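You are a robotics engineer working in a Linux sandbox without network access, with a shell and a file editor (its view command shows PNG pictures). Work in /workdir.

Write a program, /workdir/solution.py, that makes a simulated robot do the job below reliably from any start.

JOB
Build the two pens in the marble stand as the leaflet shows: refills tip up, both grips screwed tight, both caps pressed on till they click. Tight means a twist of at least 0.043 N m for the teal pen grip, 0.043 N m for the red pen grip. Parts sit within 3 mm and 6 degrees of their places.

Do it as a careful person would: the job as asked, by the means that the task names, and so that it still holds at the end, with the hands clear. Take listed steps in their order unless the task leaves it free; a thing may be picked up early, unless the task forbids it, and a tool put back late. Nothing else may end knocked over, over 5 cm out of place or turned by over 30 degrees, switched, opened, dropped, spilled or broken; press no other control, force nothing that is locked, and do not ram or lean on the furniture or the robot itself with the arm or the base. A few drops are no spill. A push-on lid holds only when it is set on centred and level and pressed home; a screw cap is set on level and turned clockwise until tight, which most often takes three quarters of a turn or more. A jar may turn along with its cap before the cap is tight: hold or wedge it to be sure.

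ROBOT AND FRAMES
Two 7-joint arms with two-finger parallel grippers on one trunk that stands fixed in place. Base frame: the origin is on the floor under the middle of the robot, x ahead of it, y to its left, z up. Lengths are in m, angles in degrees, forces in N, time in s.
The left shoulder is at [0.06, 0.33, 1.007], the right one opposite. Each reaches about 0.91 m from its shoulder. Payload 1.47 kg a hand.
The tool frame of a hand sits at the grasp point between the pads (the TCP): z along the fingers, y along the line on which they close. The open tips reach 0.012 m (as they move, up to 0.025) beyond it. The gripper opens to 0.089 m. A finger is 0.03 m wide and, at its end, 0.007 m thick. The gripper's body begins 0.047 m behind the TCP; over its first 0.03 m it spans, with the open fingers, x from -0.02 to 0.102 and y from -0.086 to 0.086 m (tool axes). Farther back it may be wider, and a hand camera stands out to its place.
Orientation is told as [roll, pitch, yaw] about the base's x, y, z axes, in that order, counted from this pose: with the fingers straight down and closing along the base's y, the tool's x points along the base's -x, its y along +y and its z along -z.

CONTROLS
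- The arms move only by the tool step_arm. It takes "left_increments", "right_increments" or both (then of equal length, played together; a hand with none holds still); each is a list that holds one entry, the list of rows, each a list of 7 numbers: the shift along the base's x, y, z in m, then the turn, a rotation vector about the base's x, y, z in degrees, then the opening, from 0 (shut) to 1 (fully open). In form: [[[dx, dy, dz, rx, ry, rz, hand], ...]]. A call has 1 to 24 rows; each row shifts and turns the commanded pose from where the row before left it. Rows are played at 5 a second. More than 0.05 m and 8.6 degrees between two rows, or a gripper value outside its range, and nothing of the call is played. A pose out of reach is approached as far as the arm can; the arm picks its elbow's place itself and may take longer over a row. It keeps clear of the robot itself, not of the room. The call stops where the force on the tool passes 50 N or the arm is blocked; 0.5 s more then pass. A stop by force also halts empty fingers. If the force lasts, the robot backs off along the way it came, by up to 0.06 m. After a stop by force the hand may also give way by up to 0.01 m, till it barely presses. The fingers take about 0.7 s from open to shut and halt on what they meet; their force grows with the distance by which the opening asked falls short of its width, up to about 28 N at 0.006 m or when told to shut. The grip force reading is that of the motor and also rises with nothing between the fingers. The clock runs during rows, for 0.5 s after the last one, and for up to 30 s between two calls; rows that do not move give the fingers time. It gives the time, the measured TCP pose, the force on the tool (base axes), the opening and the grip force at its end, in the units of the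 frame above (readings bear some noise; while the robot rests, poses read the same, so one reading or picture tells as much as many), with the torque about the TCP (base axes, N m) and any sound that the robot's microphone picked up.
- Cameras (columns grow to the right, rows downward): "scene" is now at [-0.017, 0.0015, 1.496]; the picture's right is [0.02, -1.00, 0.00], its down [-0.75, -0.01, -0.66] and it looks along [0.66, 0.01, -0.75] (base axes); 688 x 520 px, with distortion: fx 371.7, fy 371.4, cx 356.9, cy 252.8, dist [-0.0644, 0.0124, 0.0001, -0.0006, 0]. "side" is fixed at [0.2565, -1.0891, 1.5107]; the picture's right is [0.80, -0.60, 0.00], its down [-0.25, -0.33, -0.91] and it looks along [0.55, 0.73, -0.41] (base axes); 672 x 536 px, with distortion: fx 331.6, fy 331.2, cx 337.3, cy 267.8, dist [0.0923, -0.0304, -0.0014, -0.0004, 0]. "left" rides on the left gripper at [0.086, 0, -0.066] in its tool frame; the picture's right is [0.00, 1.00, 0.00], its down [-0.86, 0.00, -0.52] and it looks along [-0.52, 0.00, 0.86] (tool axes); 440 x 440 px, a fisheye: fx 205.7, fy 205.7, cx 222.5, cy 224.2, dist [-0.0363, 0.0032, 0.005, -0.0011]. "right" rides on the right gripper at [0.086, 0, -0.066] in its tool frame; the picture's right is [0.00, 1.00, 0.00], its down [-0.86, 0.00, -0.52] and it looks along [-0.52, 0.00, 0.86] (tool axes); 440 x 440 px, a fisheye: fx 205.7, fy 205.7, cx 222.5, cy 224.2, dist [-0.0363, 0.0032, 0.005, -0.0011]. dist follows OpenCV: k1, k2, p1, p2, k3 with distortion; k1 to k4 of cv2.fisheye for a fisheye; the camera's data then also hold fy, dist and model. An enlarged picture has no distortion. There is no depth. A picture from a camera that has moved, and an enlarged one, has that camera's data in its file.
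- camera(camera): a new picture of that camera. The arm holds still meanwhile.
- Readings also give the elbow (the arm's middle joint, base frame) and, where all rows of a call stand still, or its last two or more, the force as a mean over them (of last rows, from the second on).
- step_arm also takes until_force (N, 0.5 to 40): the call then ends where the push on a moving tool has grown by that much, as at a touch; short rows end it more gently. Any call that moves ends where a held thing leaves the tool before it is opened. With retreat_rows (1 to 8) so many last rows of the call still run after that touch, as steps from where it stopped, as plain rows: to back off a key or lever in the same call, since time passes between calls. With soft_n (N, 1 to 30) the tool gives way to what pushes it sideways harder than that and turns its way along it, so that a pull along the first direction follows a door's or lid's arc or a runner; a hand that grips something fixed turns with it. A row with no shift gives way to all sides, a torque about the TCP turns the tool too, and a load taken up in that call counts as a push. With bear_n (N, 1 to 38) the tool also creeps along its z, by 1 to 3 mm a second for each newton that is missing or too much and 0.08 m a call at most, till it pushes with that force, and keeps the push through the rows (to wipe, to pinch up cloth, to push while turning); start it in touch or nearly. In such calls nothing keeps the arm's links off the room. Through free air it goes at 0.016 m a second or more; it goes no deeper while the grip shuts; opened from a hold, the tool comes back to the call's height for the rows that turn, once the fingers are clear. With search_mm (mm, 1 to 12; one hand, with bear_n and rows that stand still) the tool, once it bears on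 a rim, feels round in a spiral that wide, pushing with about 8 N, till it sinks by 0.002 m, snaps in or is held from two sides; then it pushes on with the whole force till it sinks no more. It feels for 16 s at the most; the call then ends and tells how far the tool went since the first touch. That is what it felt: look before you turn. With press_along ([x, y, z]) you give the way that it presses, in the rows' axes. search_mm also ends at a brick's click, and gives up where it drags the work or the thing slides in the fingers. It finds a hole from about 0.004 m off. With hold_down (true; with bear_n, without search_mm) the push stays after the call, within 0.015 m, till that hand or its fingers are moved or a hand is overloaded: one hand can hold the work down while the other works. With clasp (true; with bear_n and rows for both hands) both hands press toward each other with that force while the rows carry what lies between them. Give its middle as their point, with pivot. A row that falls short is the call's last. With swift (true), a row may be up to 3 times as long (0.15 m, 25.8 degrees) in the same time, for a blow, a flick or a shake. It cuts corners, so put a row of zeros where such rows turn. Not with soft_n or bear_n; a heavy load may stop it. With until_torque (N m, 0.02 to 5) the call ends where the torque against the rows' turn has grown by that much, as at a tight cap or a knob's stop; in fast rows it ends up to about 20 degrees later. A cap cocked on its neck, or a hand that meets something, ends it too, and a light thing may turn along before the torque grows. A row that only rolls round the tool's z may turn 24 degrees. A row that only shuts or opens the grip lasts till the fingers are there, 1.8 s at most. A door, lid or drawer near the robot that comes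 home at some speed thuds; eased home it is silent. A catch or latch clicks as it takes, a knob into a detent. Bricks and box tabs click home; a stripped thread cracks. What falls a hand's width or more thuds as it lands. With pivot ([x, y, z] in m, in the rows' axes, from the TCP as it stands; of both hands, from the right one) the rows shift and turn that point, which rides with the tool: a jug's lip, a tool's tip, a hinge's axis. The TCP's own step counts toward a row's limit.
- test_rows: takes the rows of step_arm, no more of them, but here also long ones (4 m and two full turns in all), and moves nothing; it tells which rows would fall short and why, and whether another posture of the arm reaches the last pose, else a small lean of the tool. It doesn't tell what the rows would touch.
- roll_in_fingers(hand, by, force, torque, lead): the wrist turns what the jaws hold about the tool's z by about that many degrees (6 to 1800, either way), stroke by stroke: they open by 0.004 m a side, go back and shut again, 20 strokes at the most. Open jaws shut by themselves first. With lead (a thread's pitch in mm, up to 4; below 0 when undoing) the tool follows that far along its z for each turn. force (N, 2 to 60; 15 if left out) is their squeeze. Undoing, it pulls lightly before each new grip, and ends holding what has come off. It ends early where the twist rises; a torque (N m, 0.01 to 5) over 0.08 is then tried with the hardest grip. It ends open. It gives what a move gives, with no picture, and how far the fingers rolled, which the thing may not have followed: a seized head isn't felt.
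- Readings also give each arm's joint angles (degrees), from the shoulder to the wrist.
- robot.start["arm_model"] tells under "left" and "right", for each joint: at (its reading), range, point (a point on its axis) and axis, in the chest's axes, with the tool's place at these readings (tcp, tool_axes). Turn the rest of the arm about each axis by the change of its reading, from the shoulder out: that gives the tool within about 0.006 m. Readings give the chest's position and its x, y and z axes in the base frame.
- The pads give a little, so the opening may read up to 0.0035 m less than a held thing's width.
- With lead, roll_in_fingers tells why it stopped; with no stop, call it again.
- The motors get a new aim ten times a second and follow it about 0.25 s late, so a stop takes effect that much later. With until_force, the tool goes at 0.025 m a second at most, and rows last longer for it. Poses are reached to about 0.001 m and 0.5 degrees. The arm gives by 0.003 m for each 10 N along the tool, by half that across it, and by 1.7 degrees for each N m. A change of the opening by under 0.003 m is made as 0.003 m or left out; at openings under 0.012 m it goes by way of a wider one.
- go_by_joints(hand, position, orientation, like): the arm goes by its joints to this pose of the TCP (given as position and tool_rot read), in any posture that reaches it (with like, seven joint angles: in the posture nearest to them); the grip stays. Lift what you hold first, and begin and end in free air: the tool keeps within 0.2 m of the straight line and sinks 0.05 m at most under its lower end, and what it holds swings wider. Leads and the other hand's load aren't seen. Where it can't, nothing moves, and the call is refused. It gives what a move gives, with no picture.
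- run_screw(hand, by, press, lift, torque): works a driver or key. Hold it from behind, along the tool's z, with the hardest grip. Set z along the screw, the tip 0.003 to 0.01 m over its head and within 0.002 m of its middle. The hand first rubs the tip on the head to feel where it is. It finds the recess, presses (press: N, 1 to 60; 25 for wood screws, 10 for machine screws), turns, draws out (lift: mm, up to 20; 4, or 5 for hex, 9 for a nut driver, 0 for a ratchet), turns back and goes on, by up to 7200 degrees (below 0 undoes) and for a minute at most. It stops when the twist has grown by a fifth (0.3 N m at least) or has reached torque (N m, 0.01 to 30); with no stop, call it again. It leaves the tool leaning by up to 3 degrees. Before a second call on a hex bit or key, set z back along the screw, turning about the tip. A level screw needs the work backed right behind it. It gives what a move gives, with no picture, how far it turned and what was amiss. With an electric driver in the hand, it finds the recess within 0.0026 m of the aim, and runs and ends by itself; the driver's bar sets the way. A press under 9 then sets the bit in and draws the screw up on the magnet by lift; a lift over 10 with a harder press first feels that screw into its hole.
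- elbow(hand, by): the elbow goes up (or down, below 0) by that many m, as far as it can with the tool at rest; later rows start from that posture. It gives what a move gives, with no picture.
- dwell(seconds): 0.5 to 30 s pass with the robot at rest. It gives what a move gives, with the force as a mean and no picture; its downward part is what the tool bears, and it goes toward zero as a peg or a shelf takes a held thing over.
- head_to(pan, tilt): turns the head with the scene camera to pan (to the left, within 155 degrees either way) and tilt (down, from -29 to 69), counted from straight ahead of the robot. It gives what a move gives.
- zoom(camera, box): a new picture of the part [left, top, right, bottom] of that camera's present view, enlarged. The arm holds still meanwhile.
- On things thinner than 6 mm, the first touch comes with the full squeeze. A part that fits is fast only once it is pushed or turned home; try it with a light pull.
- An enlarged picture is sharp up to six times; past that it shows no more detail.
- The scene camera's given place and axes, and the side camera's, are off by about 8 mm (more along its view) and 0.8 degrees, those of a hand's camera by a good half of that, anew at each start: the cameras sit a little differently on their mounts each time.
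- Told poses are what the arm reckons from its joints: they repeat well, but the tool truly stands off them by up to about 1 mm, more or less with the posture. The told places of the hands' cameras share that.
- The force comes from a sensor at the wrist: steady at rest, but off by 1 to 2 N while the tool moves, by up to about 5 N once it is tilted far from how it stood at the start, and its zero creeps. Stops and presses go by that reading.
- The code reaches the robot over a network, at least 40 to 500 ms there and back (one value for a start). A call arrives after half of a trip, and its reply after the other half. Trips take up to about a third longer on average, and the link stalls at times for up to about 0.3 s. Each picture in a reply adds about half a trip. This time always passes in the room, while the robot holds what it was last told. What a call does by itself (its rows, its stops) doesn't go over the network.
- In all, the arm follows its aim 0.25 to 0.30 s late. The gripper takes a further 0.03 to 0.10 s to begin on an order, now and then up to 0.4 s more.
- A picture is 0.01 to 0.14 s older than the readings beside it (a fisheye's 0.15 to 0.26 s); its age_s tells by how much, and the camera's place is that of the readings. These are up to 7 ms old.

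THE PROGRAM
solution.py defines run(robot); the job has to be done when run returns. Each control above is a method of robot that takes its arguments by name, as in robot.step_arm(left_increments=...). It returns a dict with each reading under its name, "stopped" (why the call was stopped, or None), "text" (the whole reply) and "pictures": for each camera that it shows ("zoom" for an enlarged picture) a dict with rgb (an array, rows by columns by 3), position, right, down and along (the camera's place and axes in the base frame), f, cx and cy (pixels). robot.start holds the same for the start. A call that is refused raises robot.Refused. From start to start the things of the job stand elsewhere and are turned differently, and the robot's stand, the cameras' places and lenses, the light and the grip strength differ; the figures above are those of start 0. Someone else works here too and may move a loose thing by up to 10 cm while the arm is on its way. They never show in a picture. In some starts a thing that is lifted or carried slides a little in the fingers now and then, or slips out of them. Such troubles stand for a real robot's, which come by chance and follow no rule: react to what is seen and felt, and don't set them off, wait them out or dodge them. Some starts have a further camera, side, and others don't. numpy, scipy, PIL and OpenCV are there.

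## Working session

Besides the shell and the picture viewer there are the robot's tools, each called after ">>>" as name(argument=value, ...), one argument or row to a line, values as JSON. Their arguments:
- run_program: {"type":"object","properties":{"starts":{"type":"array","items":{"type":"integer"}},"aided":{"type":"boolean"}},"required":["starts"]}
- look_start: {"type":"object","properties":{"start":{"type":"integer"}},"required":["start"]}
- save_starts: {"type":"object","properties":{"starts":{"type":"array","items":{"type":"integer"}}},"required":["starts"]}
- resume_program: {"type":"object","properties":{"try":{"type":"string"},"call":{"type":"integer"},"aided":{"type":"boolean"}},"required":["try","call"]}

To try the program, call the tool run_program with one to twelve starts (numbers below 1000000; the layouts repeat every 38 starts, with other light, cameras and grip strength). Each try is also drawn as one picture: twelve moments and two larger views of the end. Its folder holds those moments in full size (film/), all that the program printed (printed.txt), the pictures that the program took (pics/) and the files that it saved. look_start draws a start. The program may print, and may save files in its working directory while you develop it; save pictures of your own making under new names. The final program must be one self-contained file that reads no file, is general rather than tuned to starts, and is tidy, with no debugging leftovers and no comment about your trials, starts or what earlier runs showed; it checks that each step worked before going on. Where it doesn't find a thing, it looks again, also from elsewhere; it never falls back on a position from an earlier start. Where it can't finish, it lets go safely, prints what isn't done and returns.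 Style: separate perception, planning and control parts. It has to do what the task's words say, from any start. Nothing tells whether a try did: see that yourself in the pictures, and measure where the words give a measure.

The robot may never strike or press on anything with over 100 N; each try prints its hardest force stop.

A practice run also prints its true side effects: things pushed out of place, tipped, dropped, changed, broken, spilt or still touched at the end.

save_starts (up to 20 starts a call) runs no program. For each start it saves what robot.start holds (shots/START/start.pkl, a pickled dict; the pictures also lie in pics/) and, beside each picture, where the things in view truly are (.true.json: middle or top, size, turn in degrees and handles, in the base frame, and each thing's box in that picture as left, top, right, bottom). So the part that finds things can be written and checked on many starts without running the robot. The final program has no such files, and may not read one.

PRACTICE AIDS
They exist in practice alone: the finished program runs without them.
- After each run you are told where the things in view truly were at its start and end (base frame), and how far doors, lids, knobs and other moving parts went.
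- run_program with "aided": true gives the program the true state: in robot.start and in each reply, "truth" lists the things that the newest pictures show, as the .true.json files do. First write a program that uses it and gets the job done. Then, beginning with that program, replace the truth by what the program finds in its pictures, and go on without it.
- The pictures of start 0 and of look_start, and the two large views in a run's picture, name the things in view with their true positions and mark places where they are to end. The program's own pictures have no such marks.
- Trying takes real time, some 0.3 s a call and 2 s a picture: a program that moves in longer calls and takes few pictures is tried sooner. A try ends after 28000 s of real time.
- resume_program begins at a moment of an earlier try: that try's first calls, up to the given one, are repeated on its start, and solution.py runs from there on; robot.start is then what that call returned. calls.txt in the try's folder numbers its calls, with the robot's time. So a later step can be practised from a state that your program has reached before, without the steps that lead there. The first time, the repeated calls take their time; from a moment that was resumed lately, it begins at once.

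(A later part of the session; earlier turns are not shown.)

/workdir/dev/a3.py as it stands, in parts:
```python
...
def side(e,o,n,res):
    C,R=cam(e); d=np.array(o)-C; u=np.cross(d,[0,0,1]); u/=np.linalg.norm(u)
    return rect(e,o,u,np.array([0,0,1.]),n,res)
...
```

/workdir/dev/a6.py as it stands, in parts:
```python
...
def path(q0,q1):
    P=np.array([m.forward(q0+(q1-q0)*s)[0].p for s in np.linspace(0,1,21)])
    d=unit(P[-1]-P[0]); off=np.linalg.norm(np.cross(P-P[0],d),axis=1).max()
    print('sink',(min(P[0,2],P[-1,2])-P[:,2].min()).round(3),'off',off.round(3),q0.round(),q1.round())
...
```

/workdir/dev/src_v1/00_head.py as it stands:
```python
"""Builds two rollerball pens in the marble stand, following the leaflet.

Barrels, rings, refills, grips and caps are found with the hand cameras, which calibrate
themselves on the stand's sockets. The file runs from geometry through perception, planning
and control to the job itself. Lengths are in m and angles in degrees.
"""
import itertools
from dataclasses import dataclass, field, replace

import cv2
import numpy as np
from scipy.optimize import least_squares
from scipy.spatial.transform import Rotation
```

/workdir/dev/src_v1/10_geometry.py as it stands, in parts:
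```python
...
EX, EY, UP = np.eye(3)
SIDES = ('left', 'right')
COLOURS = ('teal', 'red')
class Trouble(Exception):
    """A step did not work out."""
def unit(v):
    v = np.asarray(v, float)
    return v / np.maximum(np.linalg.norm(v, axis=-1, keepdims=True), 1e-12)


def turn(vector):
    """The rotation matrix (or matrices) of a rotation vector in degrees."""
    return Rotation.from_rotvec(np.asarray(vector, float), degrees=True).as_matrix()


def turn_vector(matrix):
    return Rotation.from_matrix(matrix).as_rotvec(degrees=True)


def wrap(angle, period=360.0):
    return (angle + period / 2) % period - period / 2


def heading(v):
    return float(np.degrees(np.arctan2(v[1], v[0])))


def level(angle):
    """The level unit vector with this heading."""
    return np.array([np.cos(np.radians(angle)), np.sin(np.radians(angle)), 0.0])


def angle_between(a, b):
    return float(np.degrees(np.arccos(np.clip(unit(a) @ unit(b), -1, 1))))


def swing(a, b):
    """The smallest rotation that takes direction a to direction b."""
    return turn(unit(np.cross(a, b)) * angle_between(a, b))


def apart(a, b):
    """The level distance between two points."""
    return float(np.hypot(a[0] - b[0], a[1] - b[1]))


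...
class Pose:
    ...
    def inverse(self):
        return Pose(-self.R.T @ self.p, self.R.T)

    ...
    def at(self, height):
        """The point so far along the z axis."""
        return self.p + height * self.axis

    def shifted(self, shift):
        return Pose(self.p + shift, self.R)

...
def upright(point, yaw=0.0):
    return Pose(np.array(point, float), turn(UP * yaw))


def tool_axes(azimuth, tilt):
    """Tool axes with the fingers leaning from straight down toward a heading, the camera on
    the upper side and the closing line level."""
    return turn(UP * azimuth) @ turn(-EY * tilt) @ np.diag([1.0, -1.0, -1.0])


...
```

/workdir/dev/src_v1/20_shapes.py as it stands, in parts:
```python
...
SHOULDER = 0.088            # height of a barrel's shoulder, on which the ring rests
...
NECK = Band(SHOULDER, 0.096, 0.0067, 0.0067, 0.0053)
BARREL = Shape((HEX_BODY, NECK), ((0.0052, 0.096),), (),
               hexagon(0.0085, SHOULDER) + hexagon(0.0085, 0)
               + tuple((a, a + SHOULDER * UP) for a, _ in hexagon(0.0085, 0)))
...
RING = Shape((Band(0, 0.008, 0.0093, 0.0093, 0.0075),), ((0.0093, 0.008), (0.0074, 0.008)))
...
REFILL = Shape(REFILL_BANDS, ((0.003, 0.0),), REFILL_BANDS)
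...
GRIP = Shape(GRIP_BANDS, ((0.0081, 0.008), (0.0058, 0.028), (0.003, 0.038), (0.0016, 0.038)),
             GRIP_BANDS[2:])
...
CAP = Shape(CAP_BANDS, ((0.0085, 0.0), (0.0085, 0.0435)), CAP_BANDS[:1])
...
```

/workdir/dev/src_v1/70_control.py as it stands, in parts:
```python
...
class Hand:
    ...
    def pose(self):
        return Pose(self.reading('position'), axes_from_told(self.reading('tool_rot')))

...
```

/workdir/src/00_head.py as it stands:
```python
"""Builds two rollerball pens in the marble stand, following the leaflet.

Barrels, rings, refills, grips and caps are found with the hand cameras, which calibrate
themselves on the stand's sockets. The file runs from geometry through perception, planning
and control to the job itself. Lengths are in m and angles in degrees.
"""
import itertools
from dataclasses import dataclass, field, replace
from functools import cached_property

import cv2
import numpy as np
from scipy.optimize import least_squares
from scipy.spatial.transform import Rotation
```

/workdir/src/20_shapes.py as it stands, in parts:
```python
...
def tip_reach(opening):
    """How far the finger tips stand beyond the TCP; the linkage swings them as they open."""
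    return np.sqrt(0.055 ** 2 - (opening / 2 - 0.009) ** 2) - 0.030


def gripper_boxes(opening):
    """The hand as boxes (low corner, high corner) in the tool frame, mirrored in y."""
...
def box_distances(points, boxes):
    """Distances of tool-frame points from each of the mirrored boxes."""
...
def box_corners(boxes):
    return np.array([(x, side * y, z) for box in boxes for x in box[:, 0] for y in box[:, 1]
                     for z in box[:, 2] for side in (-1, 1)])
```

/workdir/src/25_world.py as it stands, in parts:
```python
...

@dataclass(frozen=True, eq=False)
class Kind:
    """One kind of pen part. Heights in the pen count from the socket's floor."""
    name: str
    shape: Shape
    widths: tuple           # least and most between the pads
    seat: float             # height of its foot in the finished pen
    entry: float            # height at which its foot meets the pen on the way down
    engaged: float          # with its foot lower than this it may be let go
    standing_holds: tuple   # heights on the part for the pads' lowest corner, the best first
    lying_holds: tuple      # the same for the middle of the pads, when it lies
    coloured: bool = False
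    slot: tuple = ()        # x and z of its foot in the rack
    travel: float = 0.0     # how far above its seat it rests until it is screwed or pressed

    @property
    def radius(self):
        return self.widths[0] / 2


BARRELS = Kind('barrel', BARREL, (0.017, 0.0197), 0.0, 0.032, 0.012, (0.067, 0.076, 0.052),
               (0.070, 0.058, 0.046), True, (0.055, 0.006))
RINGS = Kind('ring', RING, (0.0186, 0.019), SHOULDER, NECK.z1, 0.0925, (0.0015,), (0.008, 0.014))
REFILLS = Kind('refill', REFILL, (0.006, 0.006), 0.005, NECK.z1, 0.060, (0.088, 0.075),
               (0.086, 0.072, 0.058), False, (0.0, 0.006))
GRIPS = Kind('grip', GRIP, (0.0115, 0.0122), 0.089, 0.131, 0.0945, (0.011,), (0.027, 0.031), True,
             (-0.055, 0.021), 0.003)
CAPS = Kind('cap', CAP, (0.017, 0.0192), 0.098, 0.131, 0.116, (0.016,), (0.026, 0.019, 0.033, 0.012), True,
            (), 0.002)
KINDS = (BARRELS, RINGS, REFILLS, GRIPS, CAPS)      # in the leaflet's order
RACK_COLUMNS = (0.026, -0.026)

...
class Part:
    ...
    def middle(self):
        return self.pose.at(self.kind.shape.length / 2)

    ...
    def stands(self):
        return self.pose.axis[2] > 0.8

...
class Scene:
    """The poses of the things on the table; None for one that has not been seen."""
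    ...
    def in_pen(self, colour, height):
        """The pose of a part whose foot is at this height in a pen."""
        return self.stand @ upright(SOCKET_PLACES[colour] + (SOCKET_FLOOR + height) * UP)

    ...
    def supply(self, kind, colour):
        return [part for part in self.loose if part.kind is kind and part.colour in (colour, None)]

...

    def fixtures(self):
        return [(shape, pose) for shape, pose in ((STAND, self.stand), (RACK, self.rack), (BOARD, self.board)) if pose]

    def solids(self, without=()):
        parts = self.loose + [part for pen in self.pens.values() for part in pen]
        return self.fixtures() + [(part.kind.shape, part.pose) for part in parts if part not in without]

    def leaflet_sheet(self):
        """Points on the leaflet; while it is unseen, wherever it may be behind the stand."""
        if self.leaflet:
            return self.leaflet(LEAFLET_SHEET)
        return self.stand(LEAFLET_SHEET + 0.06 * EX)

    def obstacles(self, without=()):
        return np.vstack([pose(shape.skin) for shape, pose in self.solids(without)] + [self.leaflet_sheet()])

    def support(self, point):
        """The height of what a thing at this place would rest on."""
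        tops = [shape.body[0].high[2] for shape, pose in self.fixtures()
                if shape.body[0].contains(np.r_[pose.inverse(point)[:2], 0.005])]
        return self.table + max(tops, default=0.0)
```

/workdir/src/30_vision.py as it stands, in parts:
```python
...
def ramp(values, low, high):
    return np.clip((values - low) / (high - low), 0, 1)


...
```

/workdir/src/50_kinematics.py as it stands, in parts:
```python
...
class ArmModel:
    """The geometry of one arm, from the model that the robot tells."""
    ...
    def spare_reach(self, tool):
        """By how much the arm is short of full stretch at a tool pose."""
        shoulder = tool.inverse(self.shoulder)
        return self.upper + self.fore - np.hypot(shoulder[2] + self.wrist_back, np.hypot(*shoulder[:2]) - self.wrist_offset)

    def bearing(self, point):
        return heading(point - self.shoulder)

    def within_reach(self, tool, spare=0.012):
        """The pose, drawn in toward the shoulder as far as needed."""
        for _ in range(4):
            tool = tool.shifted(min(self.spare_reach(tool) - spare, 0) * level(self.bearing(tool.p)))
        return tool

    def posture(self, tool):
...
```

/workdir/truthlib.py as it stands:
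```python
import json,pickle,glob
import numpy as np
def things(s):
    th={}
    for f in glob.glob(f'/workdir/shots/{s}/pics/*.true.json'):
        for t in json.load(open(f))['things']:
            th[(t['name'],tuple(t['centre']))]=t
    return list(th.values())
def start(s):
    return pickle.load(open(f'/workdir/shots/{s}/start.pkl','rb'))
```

```bash
cd /workdir && python - <<'E'
import re
p='src/25_world.py'; s=open(p).read()
old=s[s.index("@dataclass(frozen=True, eq=False)\nclass Kind"):s.index("KINDS = (")]
new='''@dataclass(frozen=True, eq=False)
class Kind:
    """One kind of pen part. Heights in the pen count from the socket's floor."""
    name: str
    shape: Shape
    widths: tuple           # least and most between the pads
    seat: float             # height of its foot in the finished pen
    entry: float            # height at which its foot meets the pen on the way down
    engaged: float          # with its foot lower than this it may be let go
    pad_limit: float        # the pads that bring it have to stay above this height
    standing_holds: tuple   # heights on the part for the pads' lowest corner, the best first
    lying_holds: tuple      # the same for the middle of the pads, when it lies
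    coloured: bool = False
    slot: tuple = ()        # x and z of its foot in the rack
    travel: float = 0.0     # how far above its seat it rests until it is screwed or pressed

    @property
    def radius(self):
        return self.widths[0] / 2


BARRELS = Kind('barrel', BARREL, (0.017, 0.0197), 0.0, 0.032, 0.014, 0.035, (0.067, 0.076, 0.052),
               (0.066, 0.054, 0.042), True, (0.055, 0.006))
RINGS = Kind('ring', RING, (0.0186, 0.019), SHOULDER, NECK.z1, 0.0925, 0.089, (0.0015,), (0.014,))
REFILLS = Kind('refill', REFILL, (0.006, 0.006), 0.005, NECK.z1, 0.060, 0.0975, (0.088, 0.075),
               (0.086, 0.072, 0.058), False, (0.0, 0.006))
GRIPS = Kind('grip', GRIP, (0.0115, 0.0122), 0.089, 0.131, 0.0945, 0.0975, (0.011,), (0.027, 0.031), True,
             (-0.055, 0.021), 0.003)
CAPS = Kind('cap', CAP, (0.017, 0.0192), 0.098, 0.131, 0.116, 0.0975, (0.016,), (0.026, 0.019, 0.033, 0.012, 0.040),
            True, (), 0.002)
'''
s=s.replace(old,new)
s=s.replace('''    def support(self, point):''','''    def ceiling(self):
        """The height above which nothing but the leaflet stands."""
        tops = [pose(shape.skin)[:, 2].max() for shape, pose in self.solids()]
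        return max(*tops, self.table + 0.135)

    def support(self, point):''')
open(p,'w').write(s)

p='src/10_geometry.py'; s=open(p).read()
s=s.replace('''def tool_axes(azimuth, tilt):''','''def lying(point, axis):
    """A pose with its z axis along a direction, its y axis level and its x axis downward."""
    left = unit(np.cross(UP, axis))
    return Pose(np.array(point, float), np.array([np.cross(left, unit(axis)), left, unit(axis)]).T)


def tool_axes(azimuth, tilt):''')
open(p,'w').write(s)
E
cat > src/60_planning.py <<'E'


# ======================================================================================
# Planning: routes through the air
# ======================================================================================

def attitude(arm, tool):
    """A tool's lean across and along the arm's plane, and its roll from that plane."""
    axes = turn(-UP * arm.bearing(tool.p)) @ tool.R
    lean = swing(-UP, axes[:, 2])
    return np.r_[turn_vector(lean)[:2], heading((lean.T @ axes)[:, 0])]


def with_attitude(arm, point, angles):
    return Pose(np.array(point, float), turn(UP * arm.bearing(point)) @ turn([*angles[:2], 0]) @ tool_axes(angles[2], 0))


def in_plane(arm, point, tilt, roll=0.0):
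    """A tool pose that leans straight away from the shoulder."""
    return with_attitude(arm, point, (0, -tilt, roll))


def traverse(arm, start, goal):
    """Poses from one to another that keep the tool's roll in range, and that straighten the
    wrist only with the tool in the arm's plane, where that doesn't wind the forearm up."""
    def stations(tool):
        angles = attitude(arm, tool)
        detour = [angles * [0, 1, 0], np.array([0, -20, 0])] if arm.posture(tool).bend < 12 else []
        return [np.r_[tool.p, a] for a in [angles] + detour]

    poses, way = [start], stations(start) + stations(goal)[::-1]
    for a, b in zip(way[:-1], way[1:]):
        count = int(max(np.linalg.norm((b - a)[:3]) / 0.035, np.linalg.norm((b - a)[3:]) / 7)) + 1
        poses += [with_attitude(arm, s[:3], s[3:]) for s in np.linspace(a, b, count + 1)[1:]]
    return poses


def aloft(scene, arm, tool, opening, load=()):
    """The pose, moved as needed to be above all things, off the leaflet and within reach."""
    boxes = gripper_boxes(opening)
    lowest = tool(np.vstack([box_corners(boxes), *load]))[:, 2].min()
    tool = arm.within_reach(tool.shifted(UP * max(scene.ceiling() + 0.022 - lowest, 0)))
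    while box_distances(tool.inverse(scene.leaflet_sheet()), boxes).min() < 0.02:
        tool = tool.shifted(-0.008 * EX)
    return tool


def climb(arm, low, high):
    """Poses from a low one to one above it, which go straight up as long as the reach allows."""
    spare = min(arm.spare_reach(low), 0.012)
    heights = np.linspace(0, high.p[2] - low.p[2], 2 + int((high.p[2] - low.p[2]) / 0.03))[1:]
    bend = [np.r_[(high.p - low.p)[:2], 0] * ramp(h, 0.6 * heights[-1], heights[-1] + 1e-6) for h in heights]
    return [low] + [arm.within_reach(low.shifted(h * UP + b), spare) for h, b in zip(heights, bend)] + [high]


def route(scene, arm, start, goal, opening, load=()):
    """The legs of a way up, across and down; load holds points of a held part in the tool frame."""
    height = max(aloft(scene, arm, tool, opening, load).p[2] for tool in (start, goal))
    ends = [tool.shifted(UP * (height - tool.p[2])) for tool in (start, goal)]
    across = [aloft(scene, arm, tool, opening, load) for tool in traverse(arm, *ends)]
    return [climb(arm, start, across[0]), across, climb(arm, goal, across[-1])[::-1]]


# ======================================================================================
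# Planning: grasps, placings and sweeps
# ======================================================================================

MARGINS = np.array([0.001, 0.002, 0.003, 0.003, 0.004, 0.004, 0.004, 0.005, 0.005, 0.005, 0.005, 0.008])
TIP_HEIGHT = 0.0013         # of the finger tips over what a low part lies on
STANDING_TILTS = {30: 0.0, 22: 0.1, 14: 0.3, 37: 0.4, 45: 1.0, 5: 1.0}      # each with its drawback
LYING_TILTS = {90: 0.0, 75: 0.3, 62: 0.8, 102: 1.0}
FINGER_GAPS = {0.007: 0.0, 0.0045: 0.5, 0.003: 1.5}


class Surroundings:
    """What the hand has to keep clear of at one place."""

    def __init__(self, scene, place, floor, without):
        points = scene.obstacles(without)
        near = np.linalg.norm((points - place)[:, :2], axis=1) < 0.3
        self.points = points[near & (points[:, 2] > floor + 0.001)]
        self.floor = floor

    def crowding(self, tool, opening):
        """Near 0 where the hand has room, infinite where it would touch something."""
        boxes = gripper_boxes(opening)
        local = tool.inverse(self.points)
        local = local[(abs(local[:, 1]) < 0.11) & (abs(local[:, 0] - 0.03) < 0.11) & (local[:, 2] < 0.05)]
        heights = tool(box_corners(boxes[1:]))[:, 2].reshape(len(boxes) - 1, -1).min(axis=1) - self.floor
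        slack = (np.minimum(box_distances(local, boxes).min(axis=0, initial=1), np.r_[1, heights]) - MARGINS).min()
        return np.inf if slack < 0 else 2.5 * float(ramp(-slack, -0.007, 0)) ** 2


def low_corner(kind):
    """The corner of the pads, in the tool frame, that is lowest when they hold a part upright."""
    return np.array([-PAD_HALF_WIDTH, 0, tip_reach(kind.widths[0])])


def standing_grasp(kind, azimuth, tilt, hold):
    """The tool's pose in the frame of an upright part; the pads' contact begins just above hold."""
    axes = tool_axes(azimuth, tilt)
    behind = min(PAD_HALF_WIDTH, 0.002 / np.tan(np.radians(max(tilt, 1))))
    return Pose(hold * UP - behind * level(azimuth) - axes @ low_corner(kind), axes)


def lying_grasp(kind, tilt, hold):
    """The tool's pose in the frame of a lying part, whose x points down, for a tool that has
    this tilt once the part is upright. None if the pads would hardly reach the part."""
    axes, depth, lean = tool_axes(0, tilt), kind.radius - TIP_HEIGHT, np.radians(abs(90 - tilt))
    along_tip, along_side = min(depth / max(np.tan(lean), 1e-6), 2 * PAD_HALF_WIDTH), depth * np.tan(lean)
    if along_tip + along_side < 0.01:
        return None
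    sign = 1 if tilt <= 90 else -1
    corner = np.array([depth, 0, hold + sign * (along_tip - along_side) / 2])
    return Pose(corner - axes @ (low_corner(kind) * [-sign, 1, 1]), axes)


def grasp_families(part):
    """Yields (drawback, tool poses); the poses of a family hold the part in the same way."""
    kind = part.kind
    if part.stands:
        frame = upright(part.middle - UP * kind.shape.length / 2, part.pose.yaw)
        azimuths = range(0, 360, 60 if kind is BARRELS else 12)
        for (rank, hold), (tilt, drawback) in itertools.product(enumerate(kind.standing_holds), STANDING_TILTS.items()):
            yield drawback + 0.5 * rank, [frame @ standing_grasp(kind, a, tilt, hold) for a in azimuths]
    else:
        for (rank, hold), (tilt, drawback) in itertools.product(enumerate(kind.lying_holds), LYING_TILTS.items()):
            grasp = lying_grasp(kind, tilt, hold)
            if grasp:
                yield drawback + 0.3 * rank, [lying(part.pose.p, part.pose.axis) @ grasp]


def release_height(kind, held):
    """How far down in the pen the hand can bring a part that it holds like this."""
    return max(kind.seat + kind.travel, kind.pad_limit - held.inverse(low_corner(kind))[2])


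def lifting_strain(arm, tool, lift):
    """The strain at a pose from which the tool also has to go straight up."""
    return arm.strain(tool) if arm.spare_reach(tool.shifted(lift * UP)) > 0.004 else np.inf


def cheapest(options):
    """The first member's least finite option, or None."""
    return min((option for option in options if np.isfinite(option[0])), key=lambda option: option[0], default=None)


def plan_placing(scene, arm, part, held, colour):
    """(cost, yaw) for the best turn in which an arm can bring a held part into a pen, or None."""
    kind, low = part.kind, release_height(part.kind, held)
    if low > kind.engaged - 0.001:
        return None
    seat = scene.in_pen(colour, low)
    around = Surroundings(scene, seat.p, scene.table, [part, *scene.pens[colour]])
    options = []
    for yaw in range(0, 360, 60 if kind is BARRELS else 10):
        tool = seat @ upright(np.zeros(3), yaw) @ held.inverse
        cost = lifting_strain(arm, tool, kind.entry + 0.012 - low)
        if np.isfinite(cost):
            options.append((cost + around.crowding(tool, kind.widths[1] + 0.012), yaw))
    return cheapest(options)


@dataclass
class Pick:
    side: str
    part: Part
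    held: Pose              # the part's pose in the tool frame
    opening: float

    @property
    def tool(self):
        return self.part.pose @ self.held.inverse


def pick_options(arm, part, tools, around):
    """Yields (cost, Pick) for those of the tool poses at which the arm can take the part."""
    for tool in tools:
        strain = lifting_strain(arm, tool, 0.07 if part.kind.slot else 0.03)
        for gap, drawback in FINGER_GAPS.items() if np.isfinite(strain) else ():
            opening = part.kind.widths[1] + 2 * gap
            crowding = around.crowding(tool, opening)
            yield strain + drawback + crowding, Pick(arm.side, part, tool.inverse @ part.pose, opening)
            if crowding < 0.5:
                break


def surroundings_of(scene, part):
    return Surroundings(scene, part.middle, min(scene.support(part.middle), part.middle[2] - 0.002), [part])


def plan_pick(scene, arms, parts, colour):
    """The best way to take one of the parts so that the same hand can bring it into a pen."""
    best = (np.inf, None)
    for part in parts:
        around = surroundings_of(scene, part)
        for (drawback, tools), arm in itertools.product(sorted(grasp_families(part), key=lambda f: f[0]), arms):
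            picking = drawback < best[0] and cheapest(pick_options(arm, part, tools, around))
            if picking and drawback + picking[0] < best[0]:
                placing = plan_placing(scene, arm, part, picking[1].held, colour)
                if placing and drawback + picking[0] + placing[0] < best[0]:
                    best = (drawback + picking[0] + placing[0], picking[1])
    return best[1]


@dataclass
class Sweep:
    """A range of azimuths over which a hand can swing round a pen while it holds its top part."""
    side: str
    kind: Kind
    tilt: float
    low: float
    high: float

    def tool(self, foot, azimuth):
        return upright(foot) @ standing_grasp(self.kind, azimuth, self.tilt, self.kind.standing_holds[0])


def plan_sweep(scene, arms, part, colour):
    """The widest sweep round a pen, with the tool as upright as the reach allows."""
    around = Surroundings(scene, part.pose.p, scene.table, scene.pens[colour])
    options = []
    for arm, tilt in itertools.product(arms, (0, 8, 15, 22, 30, 37)):
        sweep = Sweep(arm.side, part.kind, tilt, 0, 0)
        azimuths = arm.bearing(part.pose.p) + np.arange(-120, 121, 10)
        tools = [sweep.tool(part.pose.p, azimuth) for azimuth in azimuths]
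        free = [arm.spare_reach(tool) > 0.014 and arm.strain(tool) < 3.5
                and around.crowding(tool, part.kind.widths[1] + 0.012) < 1 for tool in tools]
        for is_free, group in itertools.groupby(zip(free, azimuths), key=lambda pair: pair[0]):
            span = [azimuth for _, azimuth in group]
            if is_free and len(span) > 4:
                options.append((span[0] - span[-1] + 2 * tilt, replace(sweep, low=span[0], high=span[-1])))
    best = cheapest(options)
    if not best:
        raise Trouble(f'no hand can swing round the {colour} pen')
    return best[1]
E
cat > dev/p1.py <<'E'
exec(open('/workdir/dev/devlib.py').read())
sys.path.insert(0,'/workdir')
from truthlib import *
import time
STANDS={0:(.67,.035),1:(.67,.035),4:(.77,-.065),6:(.77,-.015),13:(.67,.035),23:(.72,-.015),29:(.77,-.015)}
def truth_scene(T,s=None):
    sc=Scene(); g=lambda n:[t for t in T if n in t['name']]
    S=g('marble'); sc.stand=upright([*(S[0]['centre'][:2] if S else STANDS[s]),.74])
    for t in g('barrel rack'): sc.rack=upright([*t['centre'][:2],.74],t['yaw']+90)
    for t in g('peg board'): sc.board=upright([*t['centre'][:2],.74],t['yaw']+90)
    L=[t for t in g('leaflet') if abs(t['centre'][1]-sc.stand.p[1])<.15]
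    for t in L: sc.leaflet=upright([*t['centre'][:2],.74],wrap(t['yaw']+90,180))@upright([-.0965,0,0])
    if sc.rack:
        for k,cols in((BARRELS,('red','teal')),(REFILLS,(None,None)),(GRIPS,('teal','red'))):
            for c,y in zip(cols,RACK_COLUMNS): sc.loose.append(Part(k,c,sc.rack@upright([k.slot[0],y,k.slot[1]])))
    for t in g('brass ring'): sc.loose.append(Part(RINGS,None,upright(np.array(t['centre'])-UP*.004)))
    for t in g('pen cap'):
        c=np.array(t['centre'],float); tl=np.radians(t['tilt']); ax=level(t['yaw']-90)*np.sin(tl)+UP*np.cos(tl)
        if t['tilt']==90: c[2]=.7485 if c[2]<.755 else .7605
        sc.loose.append(Part(CAPS,t['name'].split()[0],lying(c-ax*.024,ax)))
    return sc
if __name__=='__main__':
  for s in map(int,sys.argv[1:]) if sys.argv[1:] else range(38):
    sc=truth_scene(things(s),s); st=start(s); arms=[ArmModel(st,x) for x in SIDES]; A=dict(zip(SIDES,arms))
    o='%2d'%s; t0=time.time()
    for k in KINDS:
        o+=' |'
        for c in COLOURS:
            sup=sc.supply(k,c)
            if not sup: o+=' ---'; sc.pens[c].append(Part(k,c,sc.in_pen(c,k.seat))); continue
            pk=plan_pick(sc,arms,sup,c)
            if pk:
                tilt=angle_between(pk.held.axis,-UP); o+=' %s%d'%(pk.side[0],round(tilt))
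                cost=A[pk.side].strain(pk.tool)+plan_placing(sc,A[pk.side],pk.part,pk.held,c)[0]
                if cost>3: o+='(%.0f)'%cost
            else: o+=' NONE'
            part=pk.part if pk else sup[0]
            sc.loose.remove(part); part.pose=sc.in_pen(c,k.seat); sc.pens[c].append(part)
            if k in(GRIPS,CAPS):
                try: w=plan_sweep(sc,arms,part,c); o+='[%s%d:%d]'%(w.side[0],w.tilt,w.high-w.low)
                except Trouble: o+='[NONE]'
    print(o,'%.0fs'%(time.time()-t0),flush=True)
E
cp src/70_control.py dev/70_old.py; time python dev/p1.py
```

```text
 0 | l14 l14 | l14 r14 | r30 r22 | r22[l0:240] r22[l0:240] | r90[l0:240] l90[r0:240] 2s
 1 | l14 l14 | r14 l5 | r30 l14 | r22[l0:240] r22[l0:240] | l90[l0:240] r75[r0:240] 3s
 2 | r22 l14 | l14 l14 | r22 r22 | r22[l0:240] r22[r0:240] | r75[l0:240] r90[r0:240] 2s
 3 | l22 l30 | l22 r14 | r22 r30 | r22[r15:160] r22[r0:240] | r90[r8:140] r90[r0:240] 2s
 4 | l30 r37 | l30 r14 | r30 r30 | r22[r30:100] r22[r22:120] | l90[r30:100] r90[r37:140] 2s
 5 | l14 l14 | r14 l14 | r30 r22 | r22[l0:240] r22[l0:240] | r90[l0:240] l90[l0:240] 3s
 6 | l22 l30 | --- --- | r30 l30 | r30[l37:120] r22[r30:120] | r90[l30:100] r90[r37:120] 1s
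 7 | l14 l14 | l14 r14 | r22 r22 | r22[l0:240] r22[r0:240] | r90[l0:240] r90[r0:240] 3s
 8 | l14 l22 | l22 l22 | r30 r22 | r22[l22:140] r22[r22:160] | NONE[l22:140] r90[r15:140] 2s
 9 | r22 r30 | l22 r14 | l22 r22 | r22[r15:160] r22[r0:240] | NONE[r8:140] r90[r0:240] 2s
10 | l14 l22 | l22 l14 | r22 r22 | r22[r0:240] r22[r0:240] | l90[r0:240] r75[r0:240] 3s
11 | l22 l22 | r14 r14 | r22 l14 | r22[l0:240] r22[r0:240] | l102[l0:240] l90[r0:240] 2s
12 | l14 l14 | r14 r5 | r22 r22 | r22[l0:240] r14[l0:240] | l90[l0:240] r62[l0:240] 5s
13 | l14 l14 | l22 NONE | r30 r22 | r22[l0:240] r22[l0:240] | r62[l0:240] r90[r0:240] 3s
14 | l14 l22 | l14 r14 | r22 r22 | r22[l0:240] r22[r0:240] | l90[l0:240] r62[r0:240] 3s
15 | l22 l30 | l14 r22 | l22 l30 | r30[l30:120] r30[l37:100] | r75[l30:120] r90[l37:100] 2s
16 | l14 l14 | l14 r22 | r30 l14 | l14[l0:240] r22[l0:240] | l90[l0:240] l90[r0:240] 2s
17 | l22 l22 | r14 r14 | l22 r22 | r22[r0:240] r22[r0:240] | r90[r0:240] l90[r0:240] 2s
18 | l22 l22 | l14 r30 | l22 l22 | l14[l30:140] r30[l37:120] | l90[l22:120] l102[l37:120] 1s
19 | --- --- | l14 l22 | --- --- | --- --- | l90[l22:120] r102[l37:120] 1s
20 | --- --- | l30 r22 | --- --- | --- --- | r90[l30:120] r90[l37:100] 1s
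21 | --- --- | l22 r14 | --- --- | --- --- | r102[l22:140] r90[r15:140] 1s
22 | l14 l14 | r22 r14 | r30 l14 | r22[l0:240] r22[l0:240] | l90[l0:240] r90[l0:240] 2s
23 | l14 l22 | l14 l22 | r30 r22 | r22[l22:140] r22[r22:160] | l90[l22:140] NONE[r15:140] 2s
24 | l14 l22 | r14 r14 | r22 r22 | r22[r0:240] r14[r0:240] | l90[r0:240] l90[r0:240] 2s
25 | l14 l22 | l14 r14 | r30 l22 | r30[l8:160] r22[r30:140] | l90[l15:160] l90[r30:140] 2s
26 | l22 l22 | r14 r30 | r22 r22 | r22[r0:240] r22[r0:240] | l102[r0:240] r90[r0:240] 3s
27 | l14 l14 | l22 l14 | r30 r22 | r22[l0:240] r22[l0:240] | l90[l0:240] l90[r0:240] 3s
28 | l14 l14 | r14 l14 | r30 r22 | r22[l0:240] r22[l0:240] | NONE[l0:240] l90[r0:240] 3s
29 | l22 l30 | r30 r22 | r30 r30 | r30[l37:120] r22[r30:120] | r90[l30:100] l90[r37:120] 2s
30 | l14 l14 | r14 r14 | r22 r22 | r22[l0:240] r22[l0:240] | r62[l0:240] NONE[l0:240] 3s
31 | r22 r22 | l22 --- | r22 r22 | r22[r22:140] r14[r0:240] | NONE[r15:120] r62[r0:240] 1s
32 | l14 l14 | l14 l14 | r22 r22 | r22[l0:240] r14[l0:240] | r90[l0:240] r90[l0:240] 3s
33 | l22 l22 | l14 l14 | r30 l22 | r30[l8:160] r22[r30:140] | r90[l15:160] l90[r30:140] 2s
34 | l22 l22 | l22 l14 | l22 l22 | l14[l0:240] l14[l15:140] | l90[l0:240] l90[l22:140] 1s
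35 | l22 l22 | r22 l22 | r30 l22 | r30[l22:140] r22[r22:160] | NONE[l22:140] l90[r15:140] 2s
36 | l14 l14 | r14 --- | r22 r22 | r22[l0:240] r22[l0:240] | r62[l0:240] l90[l0:240] 2s
37 | l22 l30 | l30 r14 | r30 r22 | r22[r22:140] r22[r0:240] | NONE[r30:140] r90[r0:240] 1s
real	1m21.635s
user	1m21.401s
sys	0m0.096s
```

```bash
cd /workdir && cat > dev/p2.py <<'E'
__name__='x'
exec(open('/workdir/dev/p1.py').read())
for s,c in ((8,'teal'),(9,'teal'),(23,'red'),(28,'teal'),(30,'red'),(31,'teal'),(35,'teal'),(37,'teal')):
    sc=truth_scene(things(s),s); st=start(s); arms=[ArmModel(st,x) for x in SIDES]
    sc.loose=[p for p in sc.loose if p.kind is CAPS and (c=='teal' or p.colour=='red')]
    part=sc.supply(CAPS,c)[0]; around=surroundings_of(sc,part)
    print(s,c,part.middle.round(3),'heading',round(heading(part.pose.axis)),'stand',sc.stand.p[:2],'board',sc.board and sc.board.p[:2])
    for arm in arms:
        o='   '+arm.side
        for tilt in LYING_TILTS:
            tool=lying(part.pose.p,part.pose.axis)@lying_grasp(CAPS,tilt,.026); P=arm.posture(tool)
            pl=plan_placing(sc,arm,part,tool.inverse@part.pose,c)
            o+=' | %d: spare %.3f roll %d tw %d crowd %.1f place %s'%(tilt,arm.spare_reach(tool),P.roll,P.twist,around.crowding(tool,.026),pl and round(pl[0],1))
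        print(o)
E
python dev/p2.py
```

```text
8 teal [ 0.809 -0.269  0.748] heading -123 stand [ 0.72  -0.015] board [ 0.737 -0.218]
   left | 90: spare -0.234 roll 84 tw 0 crowd inf place 0.0 | 75: spare -0.244 roll 77 tw 14 crowd inf place 0.0 | 62: spare -0.254 roll 72 tw 27 crowd inf place 0.1 | 102: spare -0.230 roll 90 tw 12 crowd inf place 0.2
   right | 90: spare -0.025 roll 127 tw 0 crowd inf place 0.0 | 75: spare 0.013 roll 117 tw 14 crowd inf place 0.0 | 62: spare 0.037 roll 101 tw 32 crowd inf place 0.0 | 102: spare -0.062 roll 131 tw 9 crowd inf place 0.0
9 teal [ 0.596 -0.288  0.76 ] heading -3 stand [ 0.72  -0.115] board [ 0.621 -0.295]
   left | 90: spare -0.095 roll 45 tw 0 crowd inf place 0.0 | 75: spare -0.145 roll 41 tw 10 crowd inf place 0.0 | 62: spare -0.186 roll 40 tw 17 crowd inf place 0.0 | 102: spare -0.058 roll 51 tw 9 crowd inf place 0.1
   right | 90: spare 0.185 roll 7 tw 0 crowd inf place 0.0 | 75: spare 0.115 roll 5 tw 1 crowd inf place 0.0 | 62: spare 0.058 roll 5 tw 2 crowd inf place 0.0 | 102: spare 0.239 roll 11 tw 4 crowd inf place 0.0
23 red [ 0.747 -0.198  0.748] heading -85 stand [ 0.72  -0.015] board [ 0.67 -0.2 ]
   left | 90: spare -0.143 roll 47 tw 0 crowd inf place 0.0 | 75: spare -0.192 roll 43 tw 10 crowd inf place 0.0 | 62: spare -0.232 roll 41 tw 18 crowd inf place 0.0 | 102: spare -0.107 roll 52 tw 9 crowd inf place 0.1
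   right | 90: spare 0.025 roll 95 tw 0 crowd inf place 0.0 | 75: spare 0.029 roll 83 tw 16 crowd inf place 0.0 | 62: spare 0.027 roll 73 tw 30 crowd inf place 0.0 | 102: spare 0.017 roll 104 tw 12 crowd inf place 0.0
28 teal [ 0.701 -0.08   0.748] heading 64 stand [0.67  0.035] board [ 0.605 -0.152]
   left | 90: spare -0.036 roll 96 tw 0 crowd inf place 0.0 | 75: spare -0.031 roll 88 tw 15 crowd inf place 0.0 | 62: spare -0.032 roll 81 tw 28 crowd inf place 0.0 | 102: spare -0.044 roll 102 tw 11 crowd inf place 0.2
   right | 90: spare 0.035 roll 42 tw 0 crowd inf place 0.0 | 75: spare -0.018 roll 38 tw 9 crowd inf place 0.0 | 62: spare -0.062 roll 36 tw 16 crowd inf place 0.1 | 102: spare 0.075 roll 53 tw 12 crowd inf place 0.0
30 red [ 0.57  -0.075  0.748] heading -55 stand [0.62  0.035] board [ 0.57 -0.15]
   left | 90: spare 0.072 roll 16 tw 0 crowd inf place 0.0 | 75: spare 0.004 roll 14 tw 3 crowd inf place 0.0 | 62: spare -0.051 roll 14 tw 6 crowd inf place 0.0 | 102: spare 0.124 roll 22 tw 6 crowd inf place 0.0
   right | 90: spare 0.154 roll 81 tw 0 crowd inf place 0.0 | 75: spare 0.140 roll 62 tw 19 crowd inf place 0.0 | 62: spare 0.124 roll 52 tw 31 crowd inf place 0.0 | 102: spare 0.160 roll 98 tw 18 crowd inf place 0.0
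31 teal [ 0.717 -0.179  0.748] heading -23 stand [ 0.72  -0.065] board [ 0.67 -0.25]
   left | 90: spare -0.108 roll 14 tw 0 crowd inf place 0.0 | 75: spare -0.176 roll 13 tw 3 crowd inf place 0.0 | 62: spare -0.232 roll 13 tw 6 crowd inf place 0.0 | 102: spare -0.056 roll 16 tw 3 crowd inf place 0.4
   right | 90: spare 0.049 roll 35 tw 0 crowd inf place 0.0 | 75: spare -0.009 roll 32 tw 8 crowd inf place 0.0 | 62: spare -0.057 roll 30 tw 14 crowd inf place 0.1 | 102: spare 0.093 roll 46 tw 11 crowd inf place 0.0
35 teal [ 0.744 -0.183  0.748] heading 94 stand [ 0.72  -0.015] board [ 0.67 -0.2 ]
   left | 90: spare -0.129 roll 130 tw 0 crowd inf place 0.0 | 75: spare -0.088 roll 123 tw 12 crowd inf place 0.0 | 62: spare -0.061 roll 115 tw 26 crowd inf place 0.1 | 102: spare -0.168 roll 134 tw 8 crowd inf place 0.0
   right | 90: spare 0.025 roll 81 tw 0 crowd inf place 0.0 | 75: spare 0.012 roll 71 tw 15 crowd inf place 0.0 | 62: spare -0.003 roll 68 tw 26 crowd inf place 0.0 | 102: spare 0.031 roll 92 tw 13 crowd inf place 0.0
37 teal [ 0.748 -0.297  0.748] heading 9 stand [ 0.72  -0.065] board [ 0.696 -0.232]
   left | 90: spare -0.207 roll 51 tw 0 crowd inf place 0.0 | 75: spare -0.252 roll 46 tw 11 crowd inf place 0.0 | 62: spare -0.290 roll 44 tw 19 crowd inf place 0.0 | 102: spare -0.174 roll 56 tw 10 crowd inf place 0.1
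   right | 90: spare 0.034 roll 6 tw 0 crowd inf place 0.0 | 75: spare -0.036 roll 5 tw 1 crowd inf place 0.0 | 62: spare -0.093 roll 5 tw 2 crowd inf place 0.1 | 102: spare 0.088 roll 8 tw 2 crowd inf place 0.0
```

```bash
cd /workdir && python - <<'E'
p='src/25_world.py'; s=open(p).read()
s=s.replace("(0.026, 0.019, 0.033, 0.012, 0.040),\n            True, (), 0.002)","\n            (0.026, 0.021, 0.031, 0.016, 0.036, 0.011, 0.040, 0.006, 0.044, 0.002, 0.048), True, (), 0.002)").replace("(0.016,), \n","(0.016,),\n")
open(p,'w').write(s)
p='src/60_planning.py'; s=open(p).read()
s=s.replace('''def lying_grasp(kind, tilt, hold):''','''def lying_grasp(kind, tilt, hold, depth):''')
s=s.replace('''    axes, depth, lean = tool_axes(0, tilt), kind.radius - TIP_HEIGHT, np.radians(abs(90 - tilt))
    along_tip, along_side = min(depth / max(np.tan(lean), 1e-6), 2 * PAD_HALF_WIDTH), depth * np.tan(lean)
    if along_tip + along_side < 0.01:
        return None
    sign = 1 if tilt <= 90 else -1
''','''    axes, slope = tool_axes(0, tilt), np.tan(np.radians(abs(90 - tilt)))
    along_tip, along_side = min(depth / max(slope, 1e-6), 2 * PAD_HALF_WIDTH), depth * slope
    reach = (along_tip + along_side) / 2
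    if min(hold + reach, kind.shape.length - 0.002) - max(hold - reach, 0) < min(0.0105, 0.7 * kind.shape.length):
        return None
    sign = 1 if tilt <= 90 else -1
''')
s=s.replace('''        for (rank, hold), (tilt, drawback) in itertools.product(enumerate(kind.lying_holds), LYING_TILTS.items()):
            grasp = lying_grasp(kind, tilt, hold)
            if grasp:
                yield drawback + 0.3 * rank, [lying(part.pose.p, part.pose.axis) @ grasp]
''','''        depths = {0.0035: 0.7, kind.radius - TIP_HEIGHT: 0.0} if kind.radius > 0.008 else {kind.radius - TIP_HEIGHT: 0.0}
        for (rank, hold), tilt, depth in itertools.product(enumerate(kind.lying_holds), LYING_TILTS, depths):
            grasp = lying_grasp(kind, tilt, hold, depth)
            if grasp:
                yield LYING_TILTS[tilt] + depths[depth] + 0.2 * rank, [lying(part.pose.p, part.pose.axis) @ grasp]
''')
open(p,'w').write(s)
E
sed -i 's/lying_grasp(CAPS,tilt,.026)/lying_grasp(CAPS,tilt,.026,.0072)/' dev/p2.py; python dev/p1.py 8 9 23 28 30 31 35 37 12 1 10 29 | cut -c1-5,60-
```

```text
 8 | ] | NONE[l22:140] r90[r15:140] 2s
 9 |  | r90[r8:140] r90[r0:240] 3s
23 | ] | l90[l22:140] NONE[r15:140] 3s
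28 | | r102[l0:240] l90[r0:240] 3s
30 | | r62[l0:240] NONE[l0:240] 5s
31 |  | NONE[r15:120] r75[r0:240] 2s
35 | ] | NONE[l22:140] l90[r15:140] 2s
37 |  | NONE[r30:140] r90[r0:240] 2s
12 |  l90[l0:240] r90[l0:240] 5s
 1 |  l90[l0:240] r75[r0:240] 4s
10 | | l90[r0:240] r75[r0:240] 2s
29 | ] | r90[l30:100] l90[r37:120] 1s
```

```bash
cd /workdir && cat > dev/p2.py <<'E'
__name__='x'
exec(open('/workdir/dev/p1.py').read())
for s,c in ((8,'teal'),(23,'red'),(30,'red'),(31,'teal'),(35,'teal'),(37,'teal')):
    sc=truth_scene(things(s),s); st=start(s); arms=[ArmModel(st,x) for x in SIDES]
    sc.loose=[p for p in sc.loose if p.kind is CAPS and (c=='teal' or p.colour=='red')]
    part=sc.supply(CAPS,c)[0]
    B=sc.board.inverse; sk=B(part.skin); ends=B(np.array([part.pose.p,part.pose.at(.048)]))
    print(s,c,'ends in board frame',(ends[:,:2]*1000).round().tolist(),'leaflet',sc.leaflet and sc.leaflet.p.round(3))
    for tilt in (90,75):
      o=''
      for hold in (.002,.011,.026,.04,.048):
        g=lying_grasp(CAPS,tilt,hold,.0035)
        if not g: continue
        tool=lying(part.pose.p,part.pose.axis)@g; boxes=gripper_boxes(.0252)
        names={}
        for n,pts in [('board',sc.board(BOARD.skin)),('stand',sc.stand(STAND.skin)),('leaf',sc.leaflet_sheet())]:
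            d=box_distances(tool.inverse(pts[pts[:,2]>.741]),boxes).min(axis=0)-MARGINS
            if d.min()<0: o+=' h%d:%s%s'%(hold*1000,n,np.nonzero(d<0)[0].tolist())
      print('   ',tilt,o)
E
python dev/p2.py
```

```text
8 teal ends in board frame [[85.0, -31.0], [59.0, -71.0]] leaflet None
    90  h2:leaf[2, 3, 5, 6, 7, 8, 11] h11:board[0] h11:leaf[7, 8] h26:board[0] h26:leaf[8] h40:board[0] h48:board[0]
    75  h26:board[0] h40:board[0]
23 red ends in board frame [[75.0, 26.0], [79.0, -22.0]] leaflet None
    90  h2:board[0] h2:leaf[4] h11:board[0] h11:leaf[4] h26:leaf[4] h40:leaf[4] h48:leaf[4]
    75  h11:board[0] h11:leaf[4] h26:board[0] h26:leaf[3, 4] h40:leaf[4]
30 red ends in board frame [[-14.0, 95.0], [14.0, 55.0]] leaflet None
    90  h2:stand[1] h11:stand[1] h26:stand[1] h40:board[0] h48:board[0]
    75  h11:stand[1] h26:stand[1] h40:board[0]
31 teal ends in board frame [[25.0, 80.0], [69.0, 62.0]] leaflet None
    90  h2:stand[0, 1] h11:stand[0, 1] h26:board[0] h26:stand[1] h26:leaf[10] h40:board[0] h40:leaf[10] h48:board[0] h48:leaf[10]
    75  h11:stand[0, 1] h11:leaf[10] h26:stand[1] h26:leaf[10] h40:board[0] h40:leaf[9, 10]
35 teal ends in board frame [[76.0, -7.0], [72.0, 41.0]] leaflet None
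    90  h2:board[0] h2:leaf[4] h11:board[0] h11:leaf[4] h26:board[0] h26:leaf[4] h40:board[0] h40:leaf[4] h48:board[0] h48:leaf[4]
    75  h11:board[0] h11:leaf[4] h26:board[0] h26:leaf[4] h40:board[0] h40:leaf[4]
37 teal ends in board frame [[39.0, -63.0], [84.0, -49.0]] leaflet None
    90  h2:board[0] h2:leaf[10] h11:board[0] h11:leaf[10] h26:board[0] h26:leaf[9, 10] h40:board[0] h40:leaf[9, 10] h48:leaf[9, 10]
    75  h11:board[0] h11:leaf[9, 10] h26:board[0] h26:leaf[9, 10] h40:board[0] h40:leaf[9]
```

```bash
cd /workdir && python - <<'E'
p='src/60_planning.py'; s=open(p).read()
s=s.replace("< min(0.0105, 0.7 * kind.shape.length):","< 0.005:")
s=s.replace("LYING_TILTS = {90: 0.0, 75: 0.3, 62: 0.8, 102: 1.0}","LYING_TILTS = {90: 0.0, 78: 0.3, 66: 0.8, 54: 1.6, 102: 1.0, 112: 2.0}")
s=s.replace("FINGER_GAPS = {0.007: 0.0, 0.0045: 0.5, 0.003: 1.5}","FINGER_GAPS = {0.007: 0.0, 0.0045: 0.5, 0.0027: 1.5}")
open(p,'w').write(s)
p='dev/p1.py'; s=open(p).read()
s=s.replace("    if sc.rack:\n","    if not L: sc.leaflet=sc.stand@upright([.08,.02,0])\n    if sc.rack:\n")
open(p,'w').write(s)
E
python dev/p1.py 8 9 23 28 30 31 35 37 12 1 10 29 | cut -c1-5,60-; python - <<'E'
from truthlib import *
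for s in range(38):
    T=things(s); S=[t for t in T if 'marble' in t['name']]
    for t in T:
        if 'leaflet' in t['name'] and S and abs(t['centre'][1]-S[0]['centre'][1])<.2: print(s,np.round(np.array(t['centre'])-S[0]['centre'],3),t['yaw'])
E
ls runs/005_start12/pics | tail -5
```

```text
 8 | ] | r66[l22:140] r90[r15:140] 3s
 9 |  | r78[r8:140] r90[r0:240] 3s
23 | ] | l90[l22:140] r90[r15:140] 3s
28 | | r90[l0:240] l90[r0:240] 4s
30 | | r78[l0:240] r66[l0:240] 6s
31 |  | NONE[r15:120] r78[r0:240] 3s
35 | ] | NONE[l22:140] l90[r15:140] 3s
37 |  | r102[r30:140] r90[r0:240] 3s
12 |  l90[l0:240] r90[l0:240] 6s
 1 |  l90[l0:240] r78[r0:240] 5s
10 | | l90[r0:240] r78[r0:240] 4s
29 | ] | r90[l30:100] l90[r37:120] 2s
7 [0.165 0.078 0.113] -90.0
32 [0.189 0.052 0.113] -83.0
106_zoom.png
113_zoom.json
113_zoom.png
116_zoom.json
116_zoom.png
```

```bash
cd /workdir && python - <<'E'
p='src/60_planning.py'; s=open(p).read()
s=s.replace('''@dataclass
class Sweep:''','''def carrying_grasps(part):
    """Yields (drawback, tool pose, width) of all grasps that will do for shifting a part."""
    kind, half_turn = part.kind, Pose(np.zeros(3), turn(UP * 180))
    for drawback, tools in grasp_families(part):
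        for tool in tools + ([] if part.stands else [tools[0] @ half_turn]):
            yield drawback, tool, kind.widths[1]
    if not part.stands and 0.02 < kind.shape.length < 0.06:
        for side, tilt, offset in itertools.product((90, -90), (0, 20, -20), (0, 0.006, -0.006, 0.011, -0.011)):
            axes = tool_axes(heading(part.pose.axis) + side, tilt)
            tip = part.middle + offset * level(heading(axes[:, 0])) + (0.002 + PAD_HALF_WIDTH * abs(axes[2, 0]) - kind.radius) * UP
            yield 1 + abs(tilt) / 20 + 80 * abs(offset), Pose(tip - tip_reach(kind.shape.length) * axes[:, 2], axes), kind.shape.length


def free_places(scene, part):
    """Places on the table before the stand that have room round them, the roomiest first."""
    obstacles = scene.obstacles([part])
    places = [scene.stand([x, y, 0]) for x in np.arange(-0.18, -0.09, 0.02) for y in np.arange(-0.2, 0.13, 0.02)]
    rooms = [min(np.linalg.norm((obstacles - place)[:, :2], axis=1).min(), 0.075)
             - 0.05 * apart(place, scene.stand([-0.14, 0, 0])) for place in places]
    return [places[k] for k in np.argsort(rooms)[::-1][:40:3]]


def plan_putting(scene, arms, side, part, held, colour):
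    """A pose on the table where a hand can put a part down, to be taken on from there."""
    arm = next(arm for arm in arms if arm.side == side)
    for place, yaw in itertools.product(free_places(scene, part), (0, 45, -45, 90, -90)):
        if part.stands:
            rest = upright(place, part.pose.yaw + yaw)
        else:
            rest = lying(place + part.kind.radius * UP - level(yaw) * part.kind.shape.length / 2, level(yaw))
            rest = Pose(rest.p, rest.R @ lying(rest.p, part.pose.axis).R.T @ part.pose.R)
        tool, moved = rest @ held.inverse, replace(part, pose=rest)
        around = Surroundings(scene, place, scene.table, [part])
        if arm.strain(tool) < 4 and around.crowding(tool, 0.06) < 1 and plan_pick(scene.with_part(part, moved), arms, [moved], colour):
            return rest
    return None


def plan_shift(scene, arms, parts, colour):
    """(Pick, resting pose) to shift a part that no hand can take straight into a pen, or None."""
    for part, arm in itertools.product(parts, arms):
        around = surroundings_of(scene, part)
        best = cheapest((drawback + cost, pick) for drawback, tool, width in carrying_grasps(part)
                        for cost, pick in pick_options(arm, part, [tool], width, around))
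        rest = best and plan_putting(scene, arms, arm.side, part, best[1].held, colour)
        if rest:
            return best[1], rest
    return None


@dataclass
class Sweep:''')
s=s.replace("def pick_options(arm, part, tools, around):","def pick_options(arm, part, tools, width, around):")
s=s.replace('''            opening = part.kind.widths[1] + 2 * gap
            crowding = around.crowding(tool, opening)
            yield strain + drawback + crowding, Pick(arm.side, part, tool.inverse @ part.pose, opening)''','''            crowding = around.crowding(tool, width + 2 * gap)
            yield strain + drawback + crowding, Pick(arm.side, part, tool.inverse @ part.pose, width, gap)''')
s=s.replace('''    opening: float

    @property
    def tool(self):''','''    width: float            # the most that it measures between the pads
    gap: float              # left on either side of it as the fingers come down

    @property
    def opening(self):
        return self.width + 2 * self.gap

    @property
    def tool(self):''')
s=s.replace("cheapest(pick_options(arm, part, tools, around))","cheapest(pick_options(arm, part, tools, part.kind.widths[1], around))")
open(p,'w').write(s)
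p='src/25_world.py'; s=open(p).read()
s=s.replace('''    def fixtures(self):''','''    def with_part(self, old, new):
        """A copy of the scene in which one loose part is another."""
        scene = copy.copy(self)
        scene.loose = [new if part is old else part for part in self.loose]
        return scene

    def fixtures(self):''')
open(p,'w').write(s)
p='src/00_head.py'; s=open(p).read()
s=s.replace("import itertools","import copy\nimport itertools")
open(p,'w').write(s)
p='dev/p1.py'; s=open(p).read()
s=s.replace("            else: o+=' NONE'","""            else:
                sh=plan_shift(sc,arms,sup,c); o+=' NONE' if not sh else ' shift(%s w%d gap%.1f to %s)'%(sh[0].side[0],sh[0].width*1000,sh[0].gap*1000,(sh[1].p[:2]*1000).round())""")
open(p,'w').write(s)
E
python dev/p1.py 31 35 13
```

```text
31 | r22 r22 | l22 --- | r22 r22 | r22[r22:140] r14[r0:240] | shift(r w48 gap7.0 to [556. -65.])[r15:120] r78[r0:240] 4s
35 | l22 l22 | r22 l22 | r30 l22 | r30[l22:140] r22[r22:160] | shift(r w48 gap7.0 to [556. -75.])[l22:140] l90[r15:140] 3s
13 | l14 l14 | l22 r45(3) | r30 r22 | r22[l0:240] r22[l0:240] | l90[l0:240] r90[r0:240] 3s
```

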